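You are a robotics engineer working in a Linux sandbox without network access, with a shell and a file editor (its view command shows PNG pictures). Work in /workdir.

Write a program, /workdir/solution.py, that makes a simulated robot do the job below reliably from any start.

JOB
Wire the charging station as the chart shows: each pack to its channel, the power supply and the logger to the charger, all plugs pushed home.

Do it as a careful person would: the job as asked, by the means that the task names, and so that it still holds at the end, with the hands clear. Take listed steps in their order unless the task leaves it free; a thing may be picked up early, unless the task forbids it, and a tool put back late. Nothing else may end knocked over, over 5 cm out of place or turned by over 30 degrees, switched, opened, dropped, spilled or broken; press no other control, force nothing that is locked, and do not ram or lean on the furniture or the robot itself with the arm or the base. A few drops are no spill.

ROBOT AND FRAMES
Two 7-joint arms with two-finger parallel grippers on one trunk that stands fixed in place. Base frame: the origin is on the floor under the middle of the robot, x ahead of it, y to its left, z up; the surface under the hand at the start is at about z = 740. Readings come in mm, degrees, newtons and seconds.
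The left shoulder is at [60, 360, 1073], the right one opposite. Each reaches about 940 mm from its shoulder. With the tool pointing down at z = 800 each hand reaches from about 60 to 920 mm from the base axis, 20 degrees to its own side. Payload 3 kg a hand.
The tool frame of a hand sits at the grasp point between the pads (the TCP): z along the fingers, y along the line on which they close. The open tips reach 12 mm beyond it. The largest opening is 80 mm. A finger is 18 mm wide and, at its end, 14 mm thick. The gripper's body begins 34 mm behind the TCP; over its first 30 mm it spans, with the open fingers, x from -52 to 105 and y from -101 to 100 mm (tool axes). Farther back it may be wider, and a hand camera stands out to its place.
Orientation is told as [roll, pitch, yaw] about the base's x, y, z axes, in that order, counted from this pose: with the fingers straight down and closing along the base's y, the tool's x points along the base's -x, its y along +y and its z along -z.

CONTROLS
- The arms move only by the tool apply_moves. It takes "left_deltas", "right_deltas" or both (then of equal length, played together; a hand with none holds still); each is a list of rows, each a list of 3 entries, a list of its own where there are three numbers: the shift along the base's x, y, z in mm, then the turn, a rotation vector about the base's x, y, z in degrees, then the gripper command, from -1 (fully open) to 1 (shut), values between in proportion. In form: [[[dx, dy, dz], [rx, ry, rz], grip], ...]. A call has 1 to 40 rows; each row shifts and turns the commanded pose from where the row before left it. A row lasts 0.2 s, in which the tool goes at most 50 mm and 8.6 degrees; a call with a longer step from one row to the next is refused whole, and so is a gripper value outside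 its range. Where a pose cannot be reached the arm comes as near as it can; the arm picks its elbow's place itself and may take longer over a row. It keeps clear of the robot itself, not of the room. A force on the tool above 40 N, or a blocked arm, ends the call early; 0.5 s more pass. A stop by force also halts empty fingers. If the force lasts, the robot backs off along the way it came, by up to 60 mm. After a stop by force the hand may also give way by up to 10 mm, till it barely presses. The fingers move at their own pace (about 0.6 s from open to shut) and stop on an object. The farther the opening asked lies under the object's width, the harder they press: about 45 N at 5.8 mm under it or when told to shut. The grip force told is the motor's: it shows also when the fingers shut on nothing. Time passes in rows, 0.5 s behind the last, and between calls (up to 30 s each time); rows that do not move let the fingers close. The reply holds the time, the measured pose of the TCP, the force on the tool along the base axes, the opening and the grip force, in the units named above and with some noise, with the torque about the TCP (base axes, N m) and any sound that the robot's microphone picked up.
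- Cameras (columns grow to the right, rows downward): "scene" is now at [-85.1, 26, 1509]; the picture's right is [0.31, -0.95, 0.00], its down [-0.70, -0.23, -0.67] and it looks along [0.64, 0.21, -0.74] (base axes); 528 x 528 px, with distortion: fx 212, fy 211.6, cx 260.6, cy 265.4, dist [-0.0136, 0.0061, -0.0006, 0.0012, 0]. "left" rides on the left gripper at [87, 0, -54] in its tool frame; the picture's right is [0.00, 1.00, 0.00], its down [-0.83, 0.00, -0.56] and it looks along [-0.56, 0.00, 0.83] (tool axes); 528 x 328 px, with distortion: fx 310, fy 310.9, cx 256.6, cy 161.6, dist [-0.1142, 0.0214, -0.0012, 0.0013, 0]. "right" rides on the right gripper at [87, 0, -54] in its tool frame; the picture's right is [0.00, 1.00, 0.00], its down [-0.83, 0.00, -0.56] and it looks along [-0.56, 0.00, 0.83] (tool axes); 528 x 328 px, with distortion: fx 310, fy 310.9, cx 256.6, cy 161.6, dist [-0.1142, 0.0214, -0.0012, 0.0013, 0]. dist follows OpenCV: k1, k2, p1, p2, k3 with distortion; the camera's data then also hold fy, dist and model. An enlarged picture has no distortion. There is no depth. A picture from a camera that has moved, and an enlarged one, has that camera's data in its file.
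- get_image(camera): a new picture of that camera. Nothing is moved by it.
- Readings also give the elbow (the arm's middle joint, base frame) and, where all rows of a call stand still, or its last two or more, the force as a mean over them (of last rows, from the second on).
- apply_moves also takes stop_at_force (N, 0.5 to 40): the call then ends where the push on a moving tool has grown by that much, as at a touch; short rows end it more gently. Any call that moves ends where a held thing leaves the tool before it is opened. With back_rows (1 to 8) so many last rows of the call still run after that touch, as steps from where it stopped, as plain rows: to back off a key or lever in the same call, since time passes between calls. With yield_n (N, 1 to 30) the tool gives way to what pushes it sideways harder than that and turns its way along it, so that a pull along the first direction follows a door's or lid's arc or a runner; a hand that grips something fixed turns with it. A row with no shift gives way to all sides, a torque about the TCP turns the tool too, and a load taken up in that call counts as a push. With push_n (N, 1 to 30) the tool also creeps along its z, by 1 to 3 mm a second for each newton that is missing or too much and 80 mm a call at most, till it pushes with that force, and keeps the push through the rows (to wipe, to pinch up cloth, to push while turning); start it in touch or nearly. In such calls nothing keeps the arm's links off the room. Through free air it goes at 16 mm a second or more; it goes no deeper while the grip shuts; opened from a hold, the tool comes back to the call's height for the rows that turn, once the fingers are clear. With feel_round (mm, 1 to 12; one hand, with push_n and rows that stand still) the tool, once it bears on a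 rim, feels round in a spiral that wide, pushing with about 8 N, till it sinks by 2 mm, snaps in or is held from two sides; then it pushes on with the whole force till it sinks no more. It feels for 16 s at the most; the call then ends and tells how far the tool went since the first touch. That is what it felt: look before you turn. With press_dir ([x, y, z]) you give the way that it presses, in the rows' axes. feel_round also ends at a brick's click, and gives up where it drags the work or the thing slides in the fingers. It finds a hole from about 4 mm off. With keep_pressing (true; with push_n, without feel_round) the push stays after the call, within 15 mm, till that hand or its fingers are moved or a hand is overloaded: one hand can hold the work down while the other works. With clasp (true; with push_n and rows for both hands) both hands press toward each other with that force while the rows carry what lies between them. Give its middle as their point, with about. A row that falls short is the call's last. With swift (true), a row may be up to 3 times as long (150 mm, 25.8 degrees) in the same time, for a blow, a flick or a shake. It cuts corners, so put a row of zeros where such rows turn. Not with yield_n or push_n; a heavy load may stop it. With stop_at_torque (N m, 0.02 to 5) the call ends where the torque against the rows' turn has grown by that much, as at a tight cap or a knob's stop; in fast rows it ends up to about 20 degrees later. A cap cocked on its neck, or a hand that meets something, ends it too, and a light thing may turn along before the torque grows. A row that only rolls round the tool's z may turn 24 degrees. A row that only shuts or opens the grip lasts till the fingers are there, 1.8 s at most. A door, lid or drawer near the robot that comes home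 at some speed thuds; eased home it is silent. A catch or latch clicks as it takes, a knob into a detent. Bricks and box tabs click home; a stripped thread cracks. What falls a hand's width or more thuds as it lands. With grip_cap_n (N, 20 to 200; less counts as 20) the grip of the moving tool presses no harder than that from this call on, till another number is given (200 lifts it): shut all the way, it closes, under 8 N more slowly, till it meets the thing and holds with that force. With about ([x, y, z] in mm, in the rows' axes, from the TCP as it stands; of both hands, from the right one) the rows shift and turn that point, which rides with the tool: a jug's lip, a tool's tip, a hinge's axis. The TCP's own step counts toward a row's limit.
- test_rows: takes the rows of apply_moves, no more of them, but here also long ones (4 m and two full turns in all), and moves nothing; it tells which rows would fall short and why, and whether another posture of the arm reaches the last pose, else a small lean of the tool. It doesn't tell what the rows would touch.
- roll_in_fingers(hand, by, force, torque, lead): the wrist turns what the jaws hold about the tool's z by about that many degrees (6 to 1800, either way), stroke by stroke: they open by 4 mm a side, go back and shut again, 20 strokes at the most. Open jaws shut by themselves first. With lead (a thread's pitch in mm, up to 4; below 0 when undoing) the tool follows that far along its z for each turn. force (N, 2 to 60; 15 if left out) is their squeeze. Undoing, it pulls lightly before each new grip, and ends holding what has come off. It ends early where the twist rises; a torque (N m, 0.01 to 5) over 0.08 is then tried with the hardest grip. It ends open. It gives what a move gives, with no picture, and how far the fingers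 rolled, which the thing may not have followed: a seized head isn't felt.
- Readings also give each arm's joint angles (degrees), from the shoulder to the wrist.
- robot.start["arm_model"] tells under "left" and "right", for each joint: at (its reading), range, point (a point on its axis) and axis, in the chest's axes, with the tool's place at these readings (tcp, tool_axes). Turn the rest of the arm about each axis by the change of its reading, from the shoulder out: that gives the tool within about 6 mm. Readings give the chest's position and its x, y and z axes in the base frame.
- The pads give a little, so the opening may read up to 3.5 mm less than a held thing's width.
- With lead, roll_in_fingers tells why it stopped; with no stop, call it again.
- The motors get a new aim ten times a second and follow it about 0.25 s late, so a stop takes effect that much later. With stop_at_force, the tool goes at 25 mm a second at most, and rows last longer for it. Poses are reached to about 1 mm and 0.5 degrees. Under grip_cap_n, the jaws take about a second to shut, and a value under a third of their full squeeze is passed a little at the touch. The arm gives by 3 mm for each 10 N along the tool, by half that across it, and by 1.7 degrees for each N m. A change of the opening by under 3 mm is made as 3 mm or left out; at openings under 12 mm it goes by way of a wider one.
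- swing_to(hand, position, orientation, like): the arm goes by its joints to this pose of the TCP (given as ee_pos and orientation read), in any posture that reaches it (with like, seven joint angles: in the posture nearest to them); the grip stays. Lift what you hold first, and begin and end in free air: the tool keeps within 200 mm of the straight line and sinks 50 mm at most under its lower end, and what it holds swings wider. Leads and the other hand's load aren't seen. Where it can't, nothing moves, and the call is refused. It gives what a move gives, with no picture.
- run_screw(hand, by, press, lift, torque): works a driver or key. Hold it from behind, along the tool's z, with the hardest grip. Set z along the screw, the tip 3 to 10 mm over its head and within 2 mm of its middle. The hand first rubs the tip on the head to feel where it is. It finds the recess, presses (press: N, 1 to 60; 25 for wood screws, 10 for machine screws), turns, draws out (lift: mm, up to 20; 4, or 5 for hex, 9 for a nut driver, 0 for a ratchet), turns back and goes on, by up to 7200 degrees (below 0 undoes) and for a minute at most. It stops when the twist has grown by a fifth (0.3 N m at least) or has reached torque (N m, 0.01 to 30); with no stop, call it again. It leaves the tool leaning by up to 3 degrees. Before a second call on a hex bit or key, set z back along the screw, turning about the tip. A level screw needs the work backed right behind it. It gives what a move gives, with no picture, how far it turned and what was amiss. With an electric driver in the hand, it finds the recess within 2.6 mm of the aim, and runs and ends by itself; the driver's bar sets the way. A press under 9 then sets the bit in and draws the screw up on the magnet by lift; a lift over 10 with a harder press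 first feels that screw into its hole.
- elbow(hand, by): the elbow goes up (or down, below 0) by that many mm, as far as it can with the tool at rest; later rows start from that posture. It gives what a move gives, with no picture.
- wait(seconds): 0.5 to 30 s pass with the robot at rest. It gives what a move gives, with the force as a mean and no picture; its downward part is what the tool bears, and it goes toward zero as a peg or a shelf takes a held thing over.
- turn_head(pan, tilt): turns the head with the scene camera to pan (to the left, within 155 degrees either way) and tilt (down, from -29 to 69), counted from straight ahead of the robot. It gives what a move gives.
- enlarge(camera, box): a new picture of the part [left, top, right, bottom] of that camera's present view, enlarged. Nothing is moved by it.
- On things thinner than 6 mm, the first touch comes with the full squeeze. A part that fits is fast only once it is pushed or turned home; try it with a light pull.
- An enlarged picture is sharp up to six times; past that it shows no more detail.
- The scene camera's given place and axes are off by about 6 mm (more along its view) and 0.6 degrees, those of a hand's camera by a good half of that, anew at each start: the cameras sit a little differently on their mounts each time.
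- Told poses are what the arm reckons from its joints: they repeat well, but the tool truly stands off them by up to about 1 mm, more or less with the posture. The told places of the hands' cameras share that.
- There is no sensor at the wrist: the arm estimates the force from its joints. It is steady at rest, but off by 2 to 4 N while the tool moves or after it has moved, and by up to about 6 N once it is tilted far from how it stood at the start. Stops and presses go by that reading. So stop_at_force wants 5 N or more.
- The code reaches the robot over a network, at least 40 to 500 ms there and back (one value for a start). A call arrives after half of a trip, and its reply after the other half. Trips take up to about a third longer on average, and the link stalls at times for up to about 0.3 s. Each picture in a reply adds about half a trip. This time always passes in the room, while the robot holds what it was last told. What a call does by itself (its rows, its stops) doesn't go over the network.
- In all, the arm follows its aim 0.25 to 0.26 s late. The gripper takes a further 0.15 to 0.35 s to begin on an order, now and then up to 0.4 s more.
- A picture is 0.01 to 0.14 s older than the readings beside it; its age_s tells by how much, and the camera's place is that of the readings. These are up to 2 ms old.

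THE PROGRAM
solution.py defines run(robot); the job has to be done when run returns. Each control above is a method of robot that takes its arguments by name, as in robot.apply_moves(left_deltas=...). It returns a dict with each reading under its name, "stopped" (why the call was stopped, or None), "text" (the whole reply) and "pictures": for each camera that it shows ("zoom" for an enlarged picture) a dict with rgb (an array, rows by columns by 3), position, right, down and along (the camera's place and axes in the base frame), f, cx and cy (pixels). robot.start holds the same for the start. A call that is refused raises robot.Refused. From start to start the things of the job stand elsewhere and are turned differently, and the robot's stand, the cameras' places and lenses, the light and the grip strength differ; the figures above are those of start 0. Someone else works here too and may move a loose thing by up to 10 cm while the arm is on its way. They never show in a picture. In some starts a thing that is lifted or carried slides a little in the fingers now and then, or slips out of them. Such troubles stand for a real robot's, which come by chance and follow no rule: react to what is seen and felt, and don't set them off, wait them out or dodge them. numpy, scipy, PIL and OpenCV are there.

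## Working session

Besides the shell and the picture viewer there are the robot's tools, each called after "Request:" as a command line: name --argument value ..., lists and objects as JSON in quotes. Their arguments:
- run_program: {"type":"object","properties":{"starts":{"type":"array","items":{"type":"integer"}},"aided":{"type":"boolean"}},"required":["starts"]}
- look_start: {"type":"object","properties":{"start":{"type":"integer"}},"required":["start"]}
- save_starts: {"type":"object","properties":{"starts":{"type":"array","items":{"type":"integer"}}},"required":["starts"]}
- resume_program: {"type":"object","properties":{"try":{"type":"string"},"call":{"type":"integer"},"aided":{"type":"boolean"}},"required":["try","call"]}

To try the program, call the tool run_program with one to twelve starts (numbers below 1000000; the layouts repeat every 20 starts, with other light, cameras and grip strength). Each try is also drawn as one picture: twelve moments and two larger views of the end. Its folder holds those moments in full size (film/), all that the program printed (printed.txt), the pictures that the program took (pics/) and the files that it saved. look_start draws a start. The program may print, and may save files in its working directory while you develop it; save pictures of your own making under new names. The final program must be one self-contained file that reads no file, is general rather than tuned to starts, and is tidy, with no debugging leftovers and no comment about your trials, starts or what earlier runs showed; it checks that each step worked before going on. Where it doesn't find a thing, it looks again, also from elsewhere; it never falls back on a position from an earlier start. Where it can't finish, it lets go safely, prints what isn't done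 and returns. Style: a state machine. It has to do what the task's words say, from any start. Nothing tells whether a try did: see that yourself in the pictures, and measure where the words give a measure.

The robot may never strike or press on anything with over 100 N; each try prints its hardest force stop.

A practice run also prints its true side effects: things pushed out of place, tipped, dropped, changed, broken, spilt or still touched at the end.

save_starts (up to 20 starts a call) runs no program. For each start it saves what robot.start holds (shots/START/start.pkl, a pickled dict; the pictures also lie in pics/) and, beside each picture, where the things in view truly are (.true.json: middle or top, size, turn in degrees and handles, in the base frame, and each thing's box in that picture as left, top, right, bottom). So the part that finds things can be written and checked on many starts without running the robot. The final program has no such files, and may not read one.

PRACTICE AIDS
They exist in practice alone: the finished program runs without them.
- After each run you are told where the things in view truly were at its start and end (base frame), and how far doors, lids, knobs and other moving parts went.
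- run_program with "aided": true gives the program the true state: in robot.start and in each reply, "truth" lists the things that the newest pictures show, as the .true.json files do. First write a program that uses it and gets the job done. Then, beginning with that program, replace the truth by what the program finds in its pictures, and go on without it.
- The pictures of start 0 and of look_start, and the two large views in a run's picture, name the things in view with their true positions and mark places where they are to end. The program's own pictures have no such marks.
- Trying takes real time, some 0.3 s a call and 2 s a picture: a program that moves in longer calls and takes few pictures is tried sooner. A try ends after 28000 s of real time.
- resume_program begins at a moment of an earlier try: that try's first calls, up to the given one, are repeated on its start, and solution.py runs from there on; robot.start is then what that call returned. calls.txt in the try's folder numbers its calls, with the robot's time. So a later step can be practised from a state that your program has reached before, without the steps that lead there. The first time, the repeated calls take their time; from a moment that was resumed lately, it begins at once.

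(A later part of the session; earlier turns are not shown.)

```bash
cd /workdir && cat src/c_leads.py src/f_robot.py
```

```text
# --------------------------------------------------------------------------
# Seeing plugs and cords
# --------------------------------------------------------------------------
STRIDE = 4.0


def distance_to(mask):
    return cv2.distanceTransform((~mask).astype(np.uint8), cv2.DIST_L2, 5)


def colour_classes(rgb, on_wood, blur):
    """Share of each lead colour in each pixel, judged against the wood around it."""
    rgb = np.maximum(cv2.GaussianBlur(np.asarray(rgb, np.float32), (0, 0), 0.5), 0) + 3
    r, g, b = np.moveaxis(rgb, -1, 0)
    redness, yellowness = 1 - g / r, 1 - b / g
    wood = on_wood & (yellowness > 0.13) & (yellowness < 0.5) & (redness > 0) & (redness < 0.27) & (r > 35)
    typical = np.median(rgb[wood], 0) if wood.sum() > 50 else np.array([130.0, 110.0, 75.0])
    wood = (wood & (b / r < 1.12 * typical[2] / typical[0])).astype(np.float32)
    local = ((cv2.GaussianBlur(rgb * wood[..., None], (0, 0), blur) + 0.01 * typical)
             / (cv2.GaussianBlur(wood, (0, 0), blur) + 0.01)[..., None])
    light = r / local[..., 0]
    black = ramp(light, 0.55, 0.25)
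    yellow = ramp(yellowness - 1 + typical[2] / typical[1], 0.12, 0.36) * ramp(redness, 0.55, 0.42) * ramp(light, 0.3, 0.45)
    red = ramp(redness, 0.28, 0.55) * ramp(yellowness, 0.7, 0.5) * ramp(light, 0.15, 0.3)
    white = ramp(b / r * local[..., 0] / local[..., 2], 1.06, 1.28) * ramp(light, 0.45, 0.7)
    return {'yellow': yellow, 'red': red, 'white': white, 'black': black * (1 - red)}


def bar_surface(rear, front, width, height, squareness, spacing):
    """Middles and outward area vectors of patches that cover a rounded bar along x."""
    half = np.array([front - rear, width, height]) / 2
    middles, areas = [], []
    for axis, side in itertools.product(range(3), (-1, 1)):
        ticks = [[side] if k == axis else np.linspace(-1, 1, max(2, round(2 * half[k] / spacing)) + 1) for k in range(3)]
        p = np.stack(np.meshgrid(*ticks, indexing='ij'), -1).squeeze(axis)
        section = (abs(p[..., 1]) ** squareness + abs(p[..., 2]) ** squareness) ** (1 / squareness)
        p = half * p / ((abs(p[..., 0]) ** 20 + section ** 20) ** (1 / 20))[..., None]
        middle = (p[1:, 1:] + p[:-1, :-1] + p[1:, :-1] + p[:-1, 1:]).reshape(-1, 3) / 4
        area = np.cross(p[1:, 1:] - p[:-1, :-1], p[1:, :-1] - p[:-1, 1:]).reshape(-1, 3) / 2
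        middles.append(middle + [(rear + front) / 2, 0, 0])
        areas.append(area * np.sign((area * middle).sum(1))[:, None])
    return np.vstack(middles), np.vstack(areas)


def plug_parts(kind, spacing):
    """Surfaces of a plug as (colour, weight, middles, areas); the body comes first."""
    rear, shoulder, tip, width = PLUG_SIZE[kind]
    parts = [(kind, 1.0, (rear, shoulder, width, PLUG_HEIGHT, 2 if kind == 'black' else 14)),
             ('black', 1.0, (rear - RELIEF, rear, 7, 7, 2)),
             (CORD_COLOUR[kind], 1.5, (rear - RELIEF - 12, rear - RELIEF, 4, 4, 2))]
    if kind == 'yellow':
        parts.append((kind, 0.6, (shoulder, tip, 14, 7, 14)))
    return [(colour, weight, *bar_surface(*bar, spacing)) for colour, weight, bar in parts]


def cover(view, field, middles, areas, places, axes):
    """Sum of a field over the outline of a surface, for many poses; and the outline's area."""
    points = middles @ axes.transpose(0, 2, 1) + places[:, None]
    sight = view.camera.pos - points
    distance = norm(sight)
    facing = np.maximum((areas @ axes.transpose(0, 2, 1) * sight).sum(-1), 0) / distance
    facing *= (norm(view.camera.pos - places.mean(0)) / distance) ** 2
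    return (sample(field, view.project(points)) * facing).sum(1), facing.sum(1)


def match_plug(view, fields, parts, rows):
    """Evidence for a plug at poses given as rows of (x, y, z, yaw, pitch, roll), and the most that it could be."""
    axes = Rotation.from_euler('ZYX', rows[:, 3:], degrees=True).as_matrix()
    return sum(weight * np.array(cover(view, fields[colour], middles, areas, rows[:, :3], axes))
               for colour, weight, middles, areas in parts)


def climb(score, start, steps, rounds):
    """Maximise a function of many parameter rows at once, by ever finer patterns."""
    best, steps = np.array(start, float), np.array(steps, float)
    pattern = grid(*[(0, -1, 1) if step else [0] for step in steps])
    for _ in range(rounds):
        for _ in range(8):
            values = score(best + pattern * steps)
            if values.argmax() == 0:
                break
            best = best + pattern[values.argmax()] * steps
        steps /= 2
    return best, values.max()


class TableMap:
    """The table top as seen from one place, laid out flat and sorted into colours."""

    def __init__(self, views, x_range, y_range, step, bulky=False):
        self.camera, self.step = views[0].camera, step
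        self.corner = np.array([x_range[1], y_range[1], CORD_RADIUS])
        points = plane_points(self.corner, [0, -1, 0], [-1, 0, 0], (0, np.ptp(y_range)), (0, np.ptp(x_range)), step)
        margins = np.array([view.margin(points) for view in views])
        self.rgb = np.choose(margins.argmax(0)[..., None], [view.colours(points) for view in views])
        x, y = points[..., 0], points[..., 1]
        seen = margins.max(0) > 1
        station = (x > -7.5) & (abs(y) < 345)
        table = seen & ~station & (x > TABLE_FRONT) & (y < TABLE_LEFT)
        self.classes = colour_classes(self.rgb, table, 10 / step)
        foreign = np.where(table, sum(self.classes.values()) + (self.rgb[..., 1] > self.rgb[..., 0] + 15) > 0.3, ~station)
        foreign |= distance_to(foreign) * step < 1.5
        self.bulky = table & (distance_to((distance_to(~foreign) * step > 21) & ~station | bulky) * step < 28) & foreign
        table &= ~self.bulky
        seen &= ~(self.bulky & (y < 0) & (x > TABLE_FRONT + 30))
        for colour, where in (('yellow', seen & (x < 2)), ('red', seen & (x < 2)), ('white', table), ('black', table)):
            self.classes[colour] = self.classes[colour] * where
        self.bare = table * np.clip(1 - sum(self.classes.values()), 0, 1)
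        self.station = station

    def project(self, points):
        sight = np.asarray(points, float) - self.camera.pos
        flat = self.camera.pos[:2] + sight[..., :2] * ((CORD_RADIUS - self.camera.pos[2]) / sight[..., 2])[..., None]
        return (self.corner[:2] - flat)[..., ::-1] / self.step

    def place(self, uv, z):
        """The point at height z that shows at a pixel."""
        flat = self.corner[:2] - np.asarray(uv, float)[..., ::-1] * self.step
        share = (self.camera.pos[2] - np.asarray(z, float)) / (self.camera.pos[2] - CORD_RADIUS)
        xy = self.camera.pos[:2] + (flat - self.camera.pos[:2]) * share[..., None]
        return np.concatenate([xy, np.broadcast_to(z, xy.shape[:-1])[..., None]], -1)

    def outline(self, points, grow=0.0):
        mask = np.zeros(self.bare.shape, np.uint8)
        cv2.fillConvexPoly(mask, cv2.convexHull(np.round(self.project(points)).astype(np.int32)), 1)
        size = 2 * int(grow / self.step) + 1
        return cv2.dilate(mask, np.ones((size, size), np.uint8)) > 0

    def fields(self, kind, spacing, taken=None):
        """Evidence for and against each part of a plug of this kind, pixel by pixel."""
        fields = {}
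        for colour in {kind, 'black', CORD_COLOUR[kind]}:
            others = sum(share for name, share in self.classes.items() if name != colour)
            field = self.classes[colour] - self.bare - 0.25 * others
            if taken is not None:
                field = np.where(taken, -0.5, field)
            fields[colour] = cv2.GaussianBlur(field.astype(np.float32), (0, 0), 0.45 * spacing / self.step)
        return fields

    def fit_plug(self, kind, fields, spacing, starts):
        """Best pose of a plug lying flat, from rows of (x, y, heading); with the share that shows."""
        parts = plug_parts(kind, spacing)

        def match(rows):
            return match_plug(self, fields, parts, np.insert(rows, [2, 3, 3], [PLUG_HEIGHT / 2, 0, 0], 1))

        values = match(starts)[0]
        first = starts[values.argmax()]
        other = abs(wrap(starts[:, 2] - first[2])) > 50
        seeds = [first] + ([starts[other][values[other].argmax()]] if other.any() else [])
        best, _ = max((climb(lambda rows: match(rows)[0], seed, (2, 2, 8), 4) for seed in seeds), key=lambda result: result[1])
        return level_pose([best[0], best[1], PLUG_HEIGHT / 2, wrap(best[2])]), np.divide(*match(best[None]))[0]

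    def find_plugs(self, kind, known):
        """All loose plugs of a kind as (pose, quality), the clearest first.

        Where a plug is known to have lain, a part of it showing is enough.
        """
        taken = np.zeros(self.bare.shape, bool)
        found = []
        for _ in range(14):
            blobs = cv2.GaussianBlur((self.classes[kind] * ~taken).astype(np.float32), (0, 0), 6 / self.step)
            if blobs.max() < 0.42:
                break
            x, y, _ = self.place(np.unravel_index(blobs.argmax(), blobs.shape)[::-1], PLUG_HEIGHT / 2)
            starts = np.array([(*((x, y, 0) + turn(heading) @ (along, across, 0))[:2], heading)
                               for heading, along, across in grid(range(0, 360, 20), (-2, 4, 10), (-3, 0, 3))])
            pose, quality = self.fit_plug(kind, self.fields(kind, 3.0, taken), 3.0, starts)
            if quality > 0.3:
                found.append((pose, quality))
                taken |= self.outline(pose(plug_corners(kind)))
            else:
                taken |= self.outline(grid((x - 4, x + 4), (y - 4, y + 4), [PLUG_HEIGHT / 2]))
        for old in known:
            if all(norm(pose.pos - old.pos) > 13 for pose, _ in found):
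                starts = [*old.pos[:2], old.yaw] + grid(*[range(-9, 10, 3)] * 2, (-15, 0, 15))
                pose, quality = self.fit_plug(kind, self.fields(kind, 3.0), 3.0, starts)
                if quality > 0.15 and all(norm(other.pos - pose.pos) > 13 for other, _ in found):
                    found.append((pose, quality))
        return sorted(found, key=lambda plug: -plug[1])

    def centre_on_cord(self, kind, pose):
        """The sideways shift that brings a hand's pose over the nearest cord of this kind, or None."""
        across = np.arange(-7, 7.1, 0.5)
        flat = Pose([*pose.pos[:2], CORD_RADIUS + 0.5], turn(pose.yaw))
        share = sample(self.classes[CORD_COLOUR[kind]], self.project(flat(grid(range(-4, 5), across, [0]))))
        profile = ndimage.gaussian_filter1d(share.reshape(9, -1).mean(0), 3)
        best = np.argmax(profile - 0.04 * abs(across))
        return across[best] * flat.axes[:, 1] if profile[best] > 0.35 else None

    def follow_cord(self, kind, poses, taken=None):
        """Follow the cord from the first of these plugs; taken is the pixel path of another cord of that colour.

        Returns the best pixel path of a cord's length, and (cost, pixel path) of a cord to each other plug.
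        """
        own = self.classes[CORD_COLOUR[kind]].astype(np.float32)
        if taken is not None:
            line = cv2.polylines(np.zeros(own.shape, np.uint8), [np.round(taken).astype(np.int32)], False, 1)
            own = own * ramp(distance_to(line > 0) * self.step, CORD_RADIUS, CORD_RADIUS + 1.5)
        own = cv2.GaussianBlur(own, (0, 0), 1.0 / self.step)
        toll = (1 - ramp(own, 0.1, 0.85)) * (0.45 + 1.3 * (self.bare + self.station))
        tails = np.array([pose([[PLUG_SIZE[kind][0] - RELIEF - back, 0, 0] for back in (2, 8)]) for pose in poses])
        droop = tails[:, 0, 2] - PLUG_HEIGHT / 2
        tails = self.project(tails)
        outward = np.arctan2(*(tails[:, 1] - tails[:, 0]).T[::-1])
        bends = np.radians([-32, -20, -12, -6, -2.5, 0, 2.5, 6, 12, 20, 32])
        starts = grid((-2, 0, 2), (-2, 0, 2), (-0.25, 0, 0.25))
        uv, angle, cost = tails[0, 0] + starts[:, :2] / self.step, outward[0] + starts[:, 2], 0.1 * norm(starts)
        history, best = [(uv, None)], [(np.inf, 0, 0)] * len(poses)
        for n in range(1, int((CORD_LENGTH + droop[0] + droop.max() + 50) / STRIDE)):
            parent = np.repeat(np.arange(len(cost)), len(bends))
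            bend = np.tile(bends, len(cost))
            angle = angle[parent] + bend
            uv = uv[parent] + STRIDE / self.step * np.c_[np.cos(angle), np.sin(angle)]
            cost = cost[parent] + 0.45 + sample(toll - 0.45, uv) + 9 * bend ** 2
            order = np.argsort(cost)
            cells = np.round(np.c_[uv[order] * self.step / 2.5, angle[order] / 0.2]).astype(np.int64)
            keep = order[np.sort(np.unique(cells @ [1 << 40, 1 << 20, 1], return_index=True)[1])[:600]]
            uv, angle, cost = uv[keep], angle[keep], cost[keep]
            history.append((uv, parent[keep]))
            for k in range(1, len(poses)):
                excess = (n + 1) * STRIDE - CORD_LENGTH - droop[0] - droop[k]
                total = (cost + (excess / (18 + 0.25 * (droop[0] + droop[k]))) ** 2
                         + 0.35 * self.step * norm(uv - tails[k, 0]) + 3 * (1 + np.cos(angle - outward[k])))
                best[k] = min(best[k], (total.min(), n, total.argmin()))

        def path(n, i):
            points = []
            for places, parents in history[n::-1]:
                points.append(places[i])
                i = None if parents is None else parents[i]
            return np.array(points[::-1])

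        return path(int(CORD_LENGTH / STRIDE), 0), [(total, path(n, i)) for total, n, i in best[1:]]


def plug_corners(kind):
    rear, shoulder, tip, width = PLUG_SIZE[kind]
    return np.vstack([grid((rear, shoulder), (-width / 2, width / 2), (-PLUG_HEIGHT / 2, PLUG_HEIGHT / 2)),
                      grid([tip], (1.5 - width / 2, width / 2 - 1.5), (-3, 3))])


def locate_plug(maps, kind, old, sight):
    """The pose of a plug in close views, or None. It may be propped up, hang by its cord or lie on its side.

    old: where it would be if it lay flat, as seen along sight. The last view is the one from the hand's way down.
    """
    parts, corners = plug_parts(kind, 2.5), plug_corners(kind)
    fields = [near.fields(kind, 2.5) for near in maps]

    def match(rows):
        return sum(match_plug(near, field, parts, rows) for near, field in zip(maps, fields))

    def score(rows):
        lowest = rows[:, 2] + (Rotation.from_euler('ZYX', rows[:, 3:], degrees=True).as_matrix()[:, 2] @ corners.T).min(1)
        return match(rows)[0] - 12 * np.minimum(lowest, 0) ** 2 - 0.4 * abs(rows[:, 4]) - 0.15 * abs(rows[:, 5])

    starts = np.array([[*(old([along, across, 0]) + rise * sight / sight[2]), old.yaw + yaw, pitch, roll]
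                       for along, across, rise, yaw, pitch, roll in grid(
                           (-5, 0, 5), (-4, 0, 4), (0, 4, 9, 15, 22, 30), (-24, -12, 0, 12, 24), (-15, 0, 20, 40),
                           [0] if kind == 'black' else (0, 90))])
    best, _ = climb(score, starts[score(starts).argmax()], (2, 2, 2, 6, 8, 0 if kind == 'black' else 16), 3)
    if best[2] < PLUG_HEIGHT / 2 + 3.5 and abs(best[4]) < 9 and abs(best[5]) < 30:
        pose, quality = maps[-1].fit_plug(kind, fields[-1], 2.5, best[None, [0, 1, 3]])
    else:
        pose, quality = Pose(best[:3], turn(best[3], best[4])), np.divide(*match(best[None]))[0]
    astray = norm(np.cross(pose.pos - old.pos, sight / norm(sight)))
    return pose if quality > 0.3 and astray < 9 and abs(wrap(pose.yaw - old.yaw)) < 35 else None


def gauge_plug(view, kind, expected):
    """Pose in the hand's frame of the plug between the fingers, and how clearly its outline shows."""
    rgb = np.maximum(cv2.GaussianBlur(view.rgb.astype(np.float32), (0, 0), 1.0), 0) + 3
    r, g, b = np.moveaxis(rgb, -1, 0)
    if kind == 'yellow':
        share = ramp(1 - b / g, 0.27, 0.42) * ramp(g / r, 0.45, 0.58) * ramp(g / r, 1.15, 1.0)
        share *= ramp(g / np.percentile(g[share >= min(share.max(), 0.9)], 70), 0.35, 0.6)
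    elif kind == 'white':
        wood = np.median((b / r)[:len(rgb) // 6])
        share = ramp(b / r / wood, 1.2, 1.42) * ramp(g / np.percentile(g, 80), 0.3, 0.5)
    else:
        share = ramp(np.log(r / np.percentile(r, 85)), -0.7, -1.5)
    scale = view.f[0] / norm(view.camera.pos - expected.pos)
    best = np.array([*expected.pos, expected.pitch])
    prior = best.copy()
    for blur, steps in ((1.3, (1.5, 0.5, 1, 4)), (0.5, (0.6, 0.3, 0.4, 1.5))):
        parts = plug_parts(kind, 1.5 * blur)[:2]
        field = -2.5 * blur * scale ** 2 * ndimage.gaussian_laplace(share, blur * scale)

        def edge_length(rows):
            axes = np.array([turn(0, pitch) for pitch in rows[:, 3]])
            return sum(cover(view, field, middles, areas, rows[:, :3], axes)[0] * (1 if colour == kind else -1)
                       for colour, _, middles, areas in parts)

        def score(rows):
            return edge_length(rows) - (((rows - prior) / (4, 1, 4, 10)) ** 2).sum(1)

        if blur > 1:
            starts = prior + grid(range(-6, 7, 3), [0], range(-8, 9, 2), range(-24, 25, 6))
            best = starts[score(starts).argmax()]
        best, _ = climb(score, best, steps, 3)
    return Pose(best[:3], turn(0, best[3])), edge_length(best[None])[0]


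# --------------------------------------------------------------------------
# The robot
# --------------------------------------------------------------------------
class Setback(Exception):
    """A step did not work out."""


class Link:
    """The robot, with its latest readings and the sounds that it has heard."""

    def __init__(self, robot):
        self.robot, self.readings, self.sounds = robot, robot.start, []

    def call(self, control, **arguments):
        try:
            reply = getattr(self.robot, control)(**arguments)
        except self.robot.Refused as refusal:
            raise Setback(f'{control} was refused: {refusal}')
        if 'left_ee_pos' in reply:
            self.readings = reply
        self.sounds += [line for line in reply['text'].splitlines() if line.startswith('heard')]
        return reply

    def heard(self, sound):
        """How often this sound was heard since it was last asked for."""
        count = sum(line.count(sound) for line in self.sounds)
        self.sounds = [line.replace(sound, '') for line in self.sounds]
        return count

    def picture(self, camera, box=None):
        reply = self.call('enlarge', camera=camera, box=box) if box else self.call('get_image', camera=camera)
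        return View(reply['pictures']['zoom' if box else camera])


class Arm:
    """One arm with its hand and camera. Poses are those of the hand in the station's frame."""

    def __init__(self, link, side):
        self.link, self.side = link, side
        self.frame = BASE                           # the station as this arm reckons it
        self.mount = None                           # correction of its camera's place
        self.opening = 80.0
        self.start_posture = list(self.reading('joint angles'))

    def reading(self, name):
        return self.link.readings[f'{self.side}_{name}']

    @property
    def told_pose(self):
        return Pose(self.reading('ee_pos'), turn(*self.reading('orientation')[::-1]))

    @property
    def pose(self):
        return self.frame.inverse() @ self.told_pose

    def reach(self, pose):
        """How far this pose lies within the arm's outer and inner limits."""
        told = self.frame @ pose
        wrist = told([0, 0, 207]) - SHOULDER[self.side]
        along = wrist @ told.axes
        return min(719.4 - np.hypot(along[2], norm(along[:2]) - 88), norm(wrist[:2]) - 300)

    def within_reach(self, pose):
        """The pose, drawn back from the station where it would stretch the arm straight."""
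        return max((pose.shifted([-back, 0, 0]) for back in range(0, 121, 10)), key=lambda near: min(self.reach(near), 15))

    def rows(self, poses, step):
        rows, now, grip = [], self.told_pose, float(np.clip(1 - self.opening / 40, -1, 1))
        for pose in poses:
            goal = self.frame @ pose
            shift = goal.pos - now.pos
            spin = Rotation.from_matrix(goal.axes @ now.axes.T).as_rotvec(degrees=True)
            count = int(max(norm(shift) / step, norm(spin) / 7.5)) + 1
            rows += [[(shift / count).tolist(), (spin / count).tolist(), grip]] * count
            now = goal
        return rows + [[[0, 0, 0], [0, 0, 0], grip]]

    def play(self, rows, **options):
        """Run rows; returns whether they were stopped."""
        for first in range(0, len(rows), 40):
            if self.link.call('apply_moves', **{f'{self.side}_deltas': rows[first:first + 40]}, **options)['stopped']:
                return True
        return False

    def move(self, *poses, step=45.0, **options):
        """Go through the poses and make sure that the last one is reached."""
        self.play(self.rows(poses, step), **options)
        miss = poses[-1].inverse() @ self.pose
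        if norm(miss.pos) > 4 or Rotation.from_matrix(miss.axes).magnitude() > 0.06:
            raise Setback(f'the {self.side} hand did not get there')

    def feel(self, *poses, force, step=5.0):
        """Go through the poses until the hand touches something; returns whether it did."""
        return self.play(self.rows(poses, step), stop_at_force=force)

    def grip(self, opening):
        """Open or shut the fingers; returns the width that they come to."""
        self.opening = opening
        self.play(self.rows([], 1) * 2)
        return self.reading('width')

    def look(self, box=None):
        return self.link.picture(self.side, box).seen_from(self.frame, self.mount)

    def above(self, z):
        pose = self.pose
        return pose.shifted([0, 0, max(z - pose.pos[2], 0)])

    def parking(self):
        return self.frame.inverse() @ Pose(PARKING[self.side], np.eye(3))

    @property
    def parked(self):
        return norm(self.told_pose.pos - PARKING[self.side]) < 15

    def park(self):
        """Get out of the head camera's sight. The hand opens and rises over the sockets, so that cords slip off it."""
        x, y, z = self.pose.pos
        if z < CARRY_Z - 10:
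            self.play(self.rows([self.above(CARRY_Z - 6)], 20))
        if z < CLEAR_Z - 10:
            self.opening = max(self.opening, 50)
            rise = [Pose([max(x, SLACK_X), y, height], turn(self.pose.yaw)) for height in (max(z, 90), CLEAR_Z)]
            self.play(self.rows([self.within_reach(pose) for pose in rise], 20))
        if not self.parked:
            self.play(self.rows([self.above(CLEAR_Z), self.parking()], 45))
        if not self.parked and self.pose.pos[2] > CLEAR_Z - 40:
            self.link.call('swing_to', hand=self.side, position=list(PARKING[self.side]), orientation=[0, 0, 0],
                           like=self.start_posture)
        if not self.parked:
            self.move(self.parking())
        if self.reading('elbow')[2] < LOW_ELBOW:
            self.link.call('elbow', hand=self.side, by=240)
```

```bash
cd /workdir && cat src/d_model.py
```

```text
# --------------------------------------------------------------------------
# What lies on the table
# --------------------------------------------------------------------------
class Plug:
    """One end of a lead."""

    def __init__(self, kind):
        self.kind = kind
        self.mate = None
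        self.rivals = {}        # for plugs that it may have been taken for, the log odds that it was not
        self.pose = None        # where it was last seen or left
        self.seen = False
        self.handled = False    # its lead was moved since the last survey
        self.socket = None      # the socket that it sits in
        self.goal = None        # the socket that it is meant for
        self.firm = False       # it has snapped in and is not suspected of having come out
        self.pressed = False    # no lead was moved since it was last pushed home
        self.cord = None        # points along its cord, from this end on
        self.whole = False      # the cord could be followed to the mate
        self.doubt = 0.0        # how little of its cord shows where it should begin
        self.under = {}         # for each other plug, how much its cord weighs on this one's
        self.threading = {}     # for each other plug, the signed count of its cord's crossings over this one's
        self.beneath = set()    # plugs whose cords run over this plug
        self.tries = []         # grasps that were tried on it
        self.reseats = 0
        self.made_room_for = None

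    @property
    def waiting(self):
        """It was taken out for the sake of another plug, which has yet to have its turn."""
        other = self.made_room_for
        return other is not None and other.socket is None and len(other.tries) < 3

    @property
    def tail(self):
        return self.pose([PLUG_SIZE[self.kind][0] - RELIEF, 0, 0])

    @property
    def sweep_z(self):
        """The height at which fingertips just pass over it."""
        return self.pose(plug_corners(self.kind))[:, 2].max() + SWEEP_Z - PLUG_HEIGHT


class Way(enum.Enum):
    """Ways to take a plug."""
    PLUG_IN = 'by its body, to plug it in'
    SHIFT = 'by its body, to lay it down in a better place'
    PULL = 'by its cord, to draw it into the open'
    DRAG = 'with shut fingertips on its top, to draw it into the open'
    PRESS = 'by its body, to press it home again'
    UNPLUG = 'by its body, to take it out of its socket'


def join(first, second):
    first.mate, second.mate = second, first


def pairings(a, b):
    """The leads of two plugs as they are thought to be, and as they would be if the two were taken for each other."""
    return ((a, a.mate), (b, b.mate)), ((a, b.mate), (b, a.mate))


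def exchange_mates(a, b):
    for lead in pairings(a, b)[1]:
        join(*lead)


def surprise(plug, pose):
    """How unlikely it is that a plug has got to a pose since it was last seen or left."""
    if plug.pose is None:
        return 0.0
    moved = norm(pose.pos - plug.pose.pos)
    return np.interp(moved, (0, 5, 40, 150, 600), (0, 0.5, 8, 12, 20)) * (0.4 if plug.handled else 1)


def trace_links(table, kind, poses):
    """The cords from plugs at these poses: a stretch from each, and the (cost, pixel path) between each two."""
    stretches, paths = [], {}
    for i, pose in enumerate(poses):
        others = [j for j in range(len(poses)) if j != i]
        stretch, results = table.follow_cord(kind, [pose] + [poses[j] for j in others])
        stretches.append(stretch)
        paths.update({(i, j): result for j, result in zip(others, results)})
    for i, j in itertools.combinations(range(len(poses)), 2):
        cost, path = paths[i, j]
        if paths[j, i][0] < cost:
            cost, path = paths[j, i][0], paths[j, i][1][::-1]
        paths[i, j], paths[j, i] = (cost, path), (cost, path[::-1])
    return stretches, paths


def match_plugs(table, plugs):
    """Tell which of the plugs in view is which, by their cords and by where they last were."""
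    kind = plugs[0].kind
    loose = [plug for plug in plugs if plug.socket is None]
    found = table.find_plugs(kind, [plug.pose for plug in loose if plug.pose])[:min(len(loose) + 2, 9)] if loose else []
    seated = [plug for plug in plugs if plug.socket is not None]
    poses = [pose for pose, _ in found] + [plug.pose for plug in seated]
    stretches, paths = trace_links(table, kind, poses)
    absent = len(poses)
    link = np.full((absent + 1, absent + 1), 40.0)
    for (i, j), (cost, _) in paths.items():
        link[i, j] = min(cost, 40) + 0.01 * norm(poses[i].pos - poses[j].pos)
    choices = list(range(len(found))) + [absent] * max(len(loose) - len(found), 0)
    orders = np.array(list(itertools.permutations(choices, len(loose))), int)
    index = {plug: orders[:, n] for n, plug in enumerate(loose)}
    index.update({plug: np.full(len(orders), len(found) + n) for n, plug in enumerate(seated)})
    total = sum(link[index[plug], index[plug.mate]] for plug in plugs) / 2
    for plug in loose:
        costs = [surprise(plug, pose) + 40 * (1 - quality) for pose, quality in found]
        total = total + np.array(costs + [40.0] * (len(seated) + 1))[index[plug]]
    chosen = {plug: index[plug][total.argmin()] for plug in plugs}
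    shown = {plug: poses[i] for plug, i in chosen.items() if i != absent}
    settle_mates(table, shown, lambda a, b: link[chosen[a], chosen[b]])
    for plug, i in chosen.items():
        plug.seen = plug in shown
        cost, path = paths.get((i, chosen[plug.mate]), (np.inf, None))
        plug.whole = cost < 38
        plug.cord = path if plug.whole else stretches[i][:36] if plug.seen else None
        if plug.seen:
            plug.pose, plug.handled = poses[i], False
            plug.doubt = 1 - sample(table.classes[CORD_COLOUR[kind]], stretches[i][2:12]).mean() + 0.2 * (not plug.whole)
    for plug in plugs:
        if plug.mate.seen and not plug.seen:
            guess_from_cord(table, plug, stretches[chosen[plug.mate]])


def length_misfit(table, kind, leads):
    """How badly two cords between these pairs of poses fit their true length, if they may share no stretch."""
    def follow(first, last, taken=None):
        cost, path = table.follow_cord(kind, [first, last], taken)[1][0]
        along = STRIDE * np.arange(len(path))
        points = table.place(path, np.maximum(hanging_height(first, along), hanging_height(last, along[::-1])))
        points[[0, -1]] = [end([PLUG_SIZE[kind][0] - RELIEF + 3, 0, 0]) for end in (first, last)]
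        return 0.3 * cost + 2.5 * np.log1p(((norm(np.diff(points, axis=0)).sum() - CORD_LENGTH) / 4) ** 2), path

    misfits = []
    for one, other in (leads, leads[::-1]):
        misfit, path = follow(*other, follow(*one[::-1])[1])
        misfits.append(misfit + follow(*one, path)[0])
    return min(misfits)


def settle_mates(table, shown, link):
    """Let two leads exchange ends if their cords show that they were mixed up.

    Two plugs that neither their places nor their cords tell apart for sure become rivals.
    From then on their cords are measured each time that they lie anew.
    """
    for a, b in itertools.permutations(shown, 2):
        now, other = ([link(*lead) for lead in leads] for leads in pairings(a, b))
        if b is not a.mate and max(other) < 17 and sum(other) < sum(now) - 9:
            exchange_mates(a, b)
    stirred = {plug for plug, pose in shown.items() if plug.handled or not plug.pose or surprise(plug, pose) > 1}
    for a, b in itertools.combinations(shown, 2):
        ends = {a, b, a.mate, b.mate}
        now, other = (sum(link(*lead) for lead in leads) for leads in pairings(a, b))
        if b is a.mate or other > now + 9:
            a.rivals.pop(b, None)
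            continue
        by_place = sum(surprise(p, shown[q]) - surprise(p, shown[p]) for p, q in ((a, b), (b, a)))
        if a.socket is None and b.socket is None and {a, b} & stirred and by_place < 9:
            limit = abs(a.rivals.get(b, np.inf))
            a.rivals[b] = np.clip(by_place, -limit, limit)
        if a.rivals.get(b, np.inf) < 25 and ends & stirred and ends <= set(shown):
            misfits = [length_misfit(table, a.kind, [(shown[p], shown[q]) for p, q in leads]) for leads in pairings(a, b)]
            odds = a.rivals[b] + np.clip(other - now + misfits[1] - misfits[0], -8, 8)
            if odds < 0:
                exchange_mates(a, b)
            a.rivals[b] = abs(odds)


def guess_from_cord(table, plug, path):
    """Put a plug that does not show at the end of the cord that comes from its mate."""
    inner, tail = table.place(path[[-4, -1]], PLUG_HEIGHT / 2)
    plug.pose = Pose(tail, turn(np.degrees(np.arctan2(*(tail - inner)[1::-1])))) @ Pose([24, 0, 0], np.eye(3))
    plug.cord, plug.mate.cord = path[::-1], path
    plug.whole = plug.mate.whole = plug.handled = True


def sort_layers(table, plugs):
    """Where two cords cross, tell from the colour there which of them lies on top.

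    A crossing weighs the more, the nearer it is to the two plugs.
    """
    for plug, other in itertools.permutations(plugs, 2):
        plug.under[other] = plug.threading[other] = 0
        if other is plug.mate or plug.cord is None or other.cord is None:
            continue
        apart = norm(plug.cord[:, None] - other.cord) * table.step
        runs, count = ndimage.label(ndimage.binary_dilation(apart.min(1) < 2.9))
        shown = [sample(table.classes[CORD_COLOUR[end.kind]], plug.cord) * (apart.min(1) < 2.9) for end in (other, plug)]
        mine, theirs = STRIDE * np.arange(len(plug.cord)), STRIDE * apart.argmin(1)
        weight = (0.35 + 0.65 * ramp(mine, 260, 100)) * (0.6 + ramp(theirs, 150, 30) * (other.socket is None))
        signs = np.r_[crossings(*(table.place(end.cord, 0.0) for end in (plug, other))), 0]
        for run in (runs == n for n in range(1, count + 1)):
            lead = (shown[0] - shown[1])[run & (apart.min(1) < 2.9)]
            covered = ramp(lead.max() + lead.min(), -0.3, 0.3)
            plug.under[other] = max(plug.under[other], covered * weight[run].max())
            plug.threading[other] += covered * signs[run].sum()


def hanging_height(end, along):
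    """Height of a cord at some distance from the plug at this pose."""
    span = 35 if end.pos[2] < SOCKET_Z / 2 else 230
    return CORD_RADIUS + (end.pos[2] - CORD_RADIUS) * np.cos(np.pi / 2 * ramp(along, 0, span)) ** 2


def raise_cords(table, plugs):
    """Turn the cords' pixel paths into points, lifted where they leave a plug or climb over one."""
    lying = [plug for plug in plugs if plug.seen and plug.socket is None]
    for plug in plugs:
        plug.beneath = set()
    for plug in plugs:
        if plug.cord is None:
            continue
        path = plug.cord
        along = STRIDE * np.arange(len(path))
        z = np.maximum(hanging_height(plug.pose, along), hanging_height(plug.mate.pose, along[::-1]) if plug.whole else 0)
        shows = sample(table.classes[CORD_COLOUR[plug.kind]], path) > 0.5
        for under in lying:
            rear, shoulder, _, width = PLUG_SIZE[under.kind]
            x, y, _ = under.pose.inverse()(table.place(path, np.maximum(z, PLUG_HEIGHT + CORD_RADIUS))).T
            over = shows & (x > rear) & (x < shoulder + 3) & (abs(y) < width / 2)
            if under in (plug, plug.mate):
                over &= (along if under is plug else along[::-1]) > 40
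            if over.sum() >= 2:
                under.beneath.add(plug)
                gap = abs(along[:, None] - along[over]).min(1)
                z = np.maximum(z, CORD_RADIUS + PLUG_HEIGHT * np.cos(np.pi / 2 * ramp(gap, 0, 55)) ** 2)
        plug.cord = table.place(path, z)


class Obstacles:
    """What is on the table around one plug: solid things as heights on a grid of 1 mm, cords as points."""
    CORNER = np.array([-400, -540])

    def __init__(self, table, plugs, around):
        self.z = np.zeros((560, 1080), np.float32)
        rows = [np.zeros((0, 5))]
        for plug in plugs:
            if plug.cord is not None:
                along = STRIDE * np.arange(len(plug.cord))
                ends = [(plug, along), (plug.mate, along[::-1])][:1 + plug.whole]
                rows.append(np.c_[plug.cord, np.min([arc + 999 * (end.socket is None) for end, arc in ends], 0),
                                  np.min([arc + 999 * (end is not around) for end, arc in ends], 0)])
            if plug.cord is not None and plug is not around:
                rear = PLUG_SIZE[plug.kind][0]
                self.add_solid(plug.pose(plug_corners(plug.kind)), plug.pose.pos[2] + PLUG_HEIGHT / 2)
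                self.add_solid(plug.pose(grid((rear, rear - RELIEF), (-3, 3), [0])), plug.pose.pos[2] + 3.5)
        rows = np.vstack(rows)
        self.cords = rows[:, :3]
        self.play = rows[:, 3]      # length of cord to the nearest plug that sits in a socket
        self.own = rows[:, 4]       # length of cord to the plug itself
        self.loops = [plug for plug in plugs if plug.whole and None not in (plug.socket, plug.mate.socket)]
        self.lying = [plug for plug in plugs if plug.pose and plug.socket is None and plug not in (around, around.mate)]
        for front, middle, half, top in STATION_BLOCKS:
            self.add_solid(grid((front, 150), (middle - half, middle + half), [0]), top)
        places = table.place(np.argwhere(table.bulky)[:, ::-1], 10.0)
        cells = self.cells(places[places[:, 1] < 0])
        self.z[cells] = np.maximum(self.z[cells], 30)
        self.tight, self.loose = (cv2.dilate(self.z, cv2.getStructuringElement(cv2.MORPH_ELLIPSE, (n, n))) for n in (3, 9))
        taken = self.z > 0
        taken[self.cells(self.cords[self.own > 140])] = True
        self.room = distance_to(taken)

    def cells(self, points):
        index = np.round(points[..., :2] - self.CORNER).astype(int)
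        return np.clip(index[..., 0], 0, len(self.z) - 1), np.clip(index[..., 1], 0, self.z.shape[1] - 1)

    def add_solid(self, corners, top):
        mask = np.zeros(self.z.shape, np.uint8)
        cv2.fillConvexPoly(mask, cv2.convexHull(np.stack(self.cells(corners)[::-1], -1).astype(np.int32)), 1)
        np.maximum(self.z, mask * np.float32(top), out=self.z)

    def clearance(self, pose, opening):
        """How far a hand must be raised to clear the solid things, and how narrowly it then passes them."""
        tips, rest = (pose(points) for points in hand_underside(opening))
        at_tips, at_rest = self.cells(tips), self.cells(rest)
        rise = max(0, (self.tight[at_tips] + 0.3 - tips[:, 2]).max(), (self.tight[at_rest] + 2 - rest[:, 2]).max())
        graze = (max(0, (self.loose[at_tips] - tips[:, 2]).max() - rise)
                 + max(0, (self.loose[at_rest] + 4 - rest[:, 2]).max() - rise))
        return rise, min(graze, 14.0)

    def cords_around(self, pose, chosen):
        """The chosen cord points near a hand: how far ahead and to the left of its fingertips, how high, and their play."""
        x, y, z = ((self.cords - pose([0, 0, -FINGER_TIP]) * [1, 1, 0]) @ turn(pose.yaw)).T
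        near = chosen & (np.hypot(x, y) < 70)
        return x[near], y[near], z[near], self.play[near]

    def cords_beside(self, pose, chosen):
        """Sideways offset, height and play of the chosen cord points that lie abreast of the fingers."""
        x, y, z, play = self.cords_around(pose, chosen)
        abreast = (x < 11.5) & (x > z * np.tan(np.radians(pose.pitch)) - 11.5)
        return y[abreast], z[abreast], play[abreast]


@functools.lru_cache(None)
def hand_underside(opening):
    """Points of the fingertips with the gap between them, and of the rest of the hand."""
    inner = opening / 2
    tips = grid(np.linspace(-9, 9, 7), np.linspace(0, inner + FINGER, 11), [-FINGER_TIP])
    rest = np.vstack([grid((-10, -5, 0, 5, 10), [inner + y], [z]) for y, z in ((14, 5), (17, 9), (20, 13), (23, 18), (26, 22))]
                     + [grid([-9], inner + np.array([0, 7, 14]), (0, 12, 24)),
                        grid((-22, 22), np.linspace(0, 101, 14), [34]), grid((-31, 31), np.linspace(0, 101, 14), [50]),
                        grid((30, 52), (0, 16), [46]), grid((-105, -97, -80), (0, 8, 16), [48])])
    return [np.vstack([points, points * [1, -1, 1]]) for points in (tips, rest)]
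```

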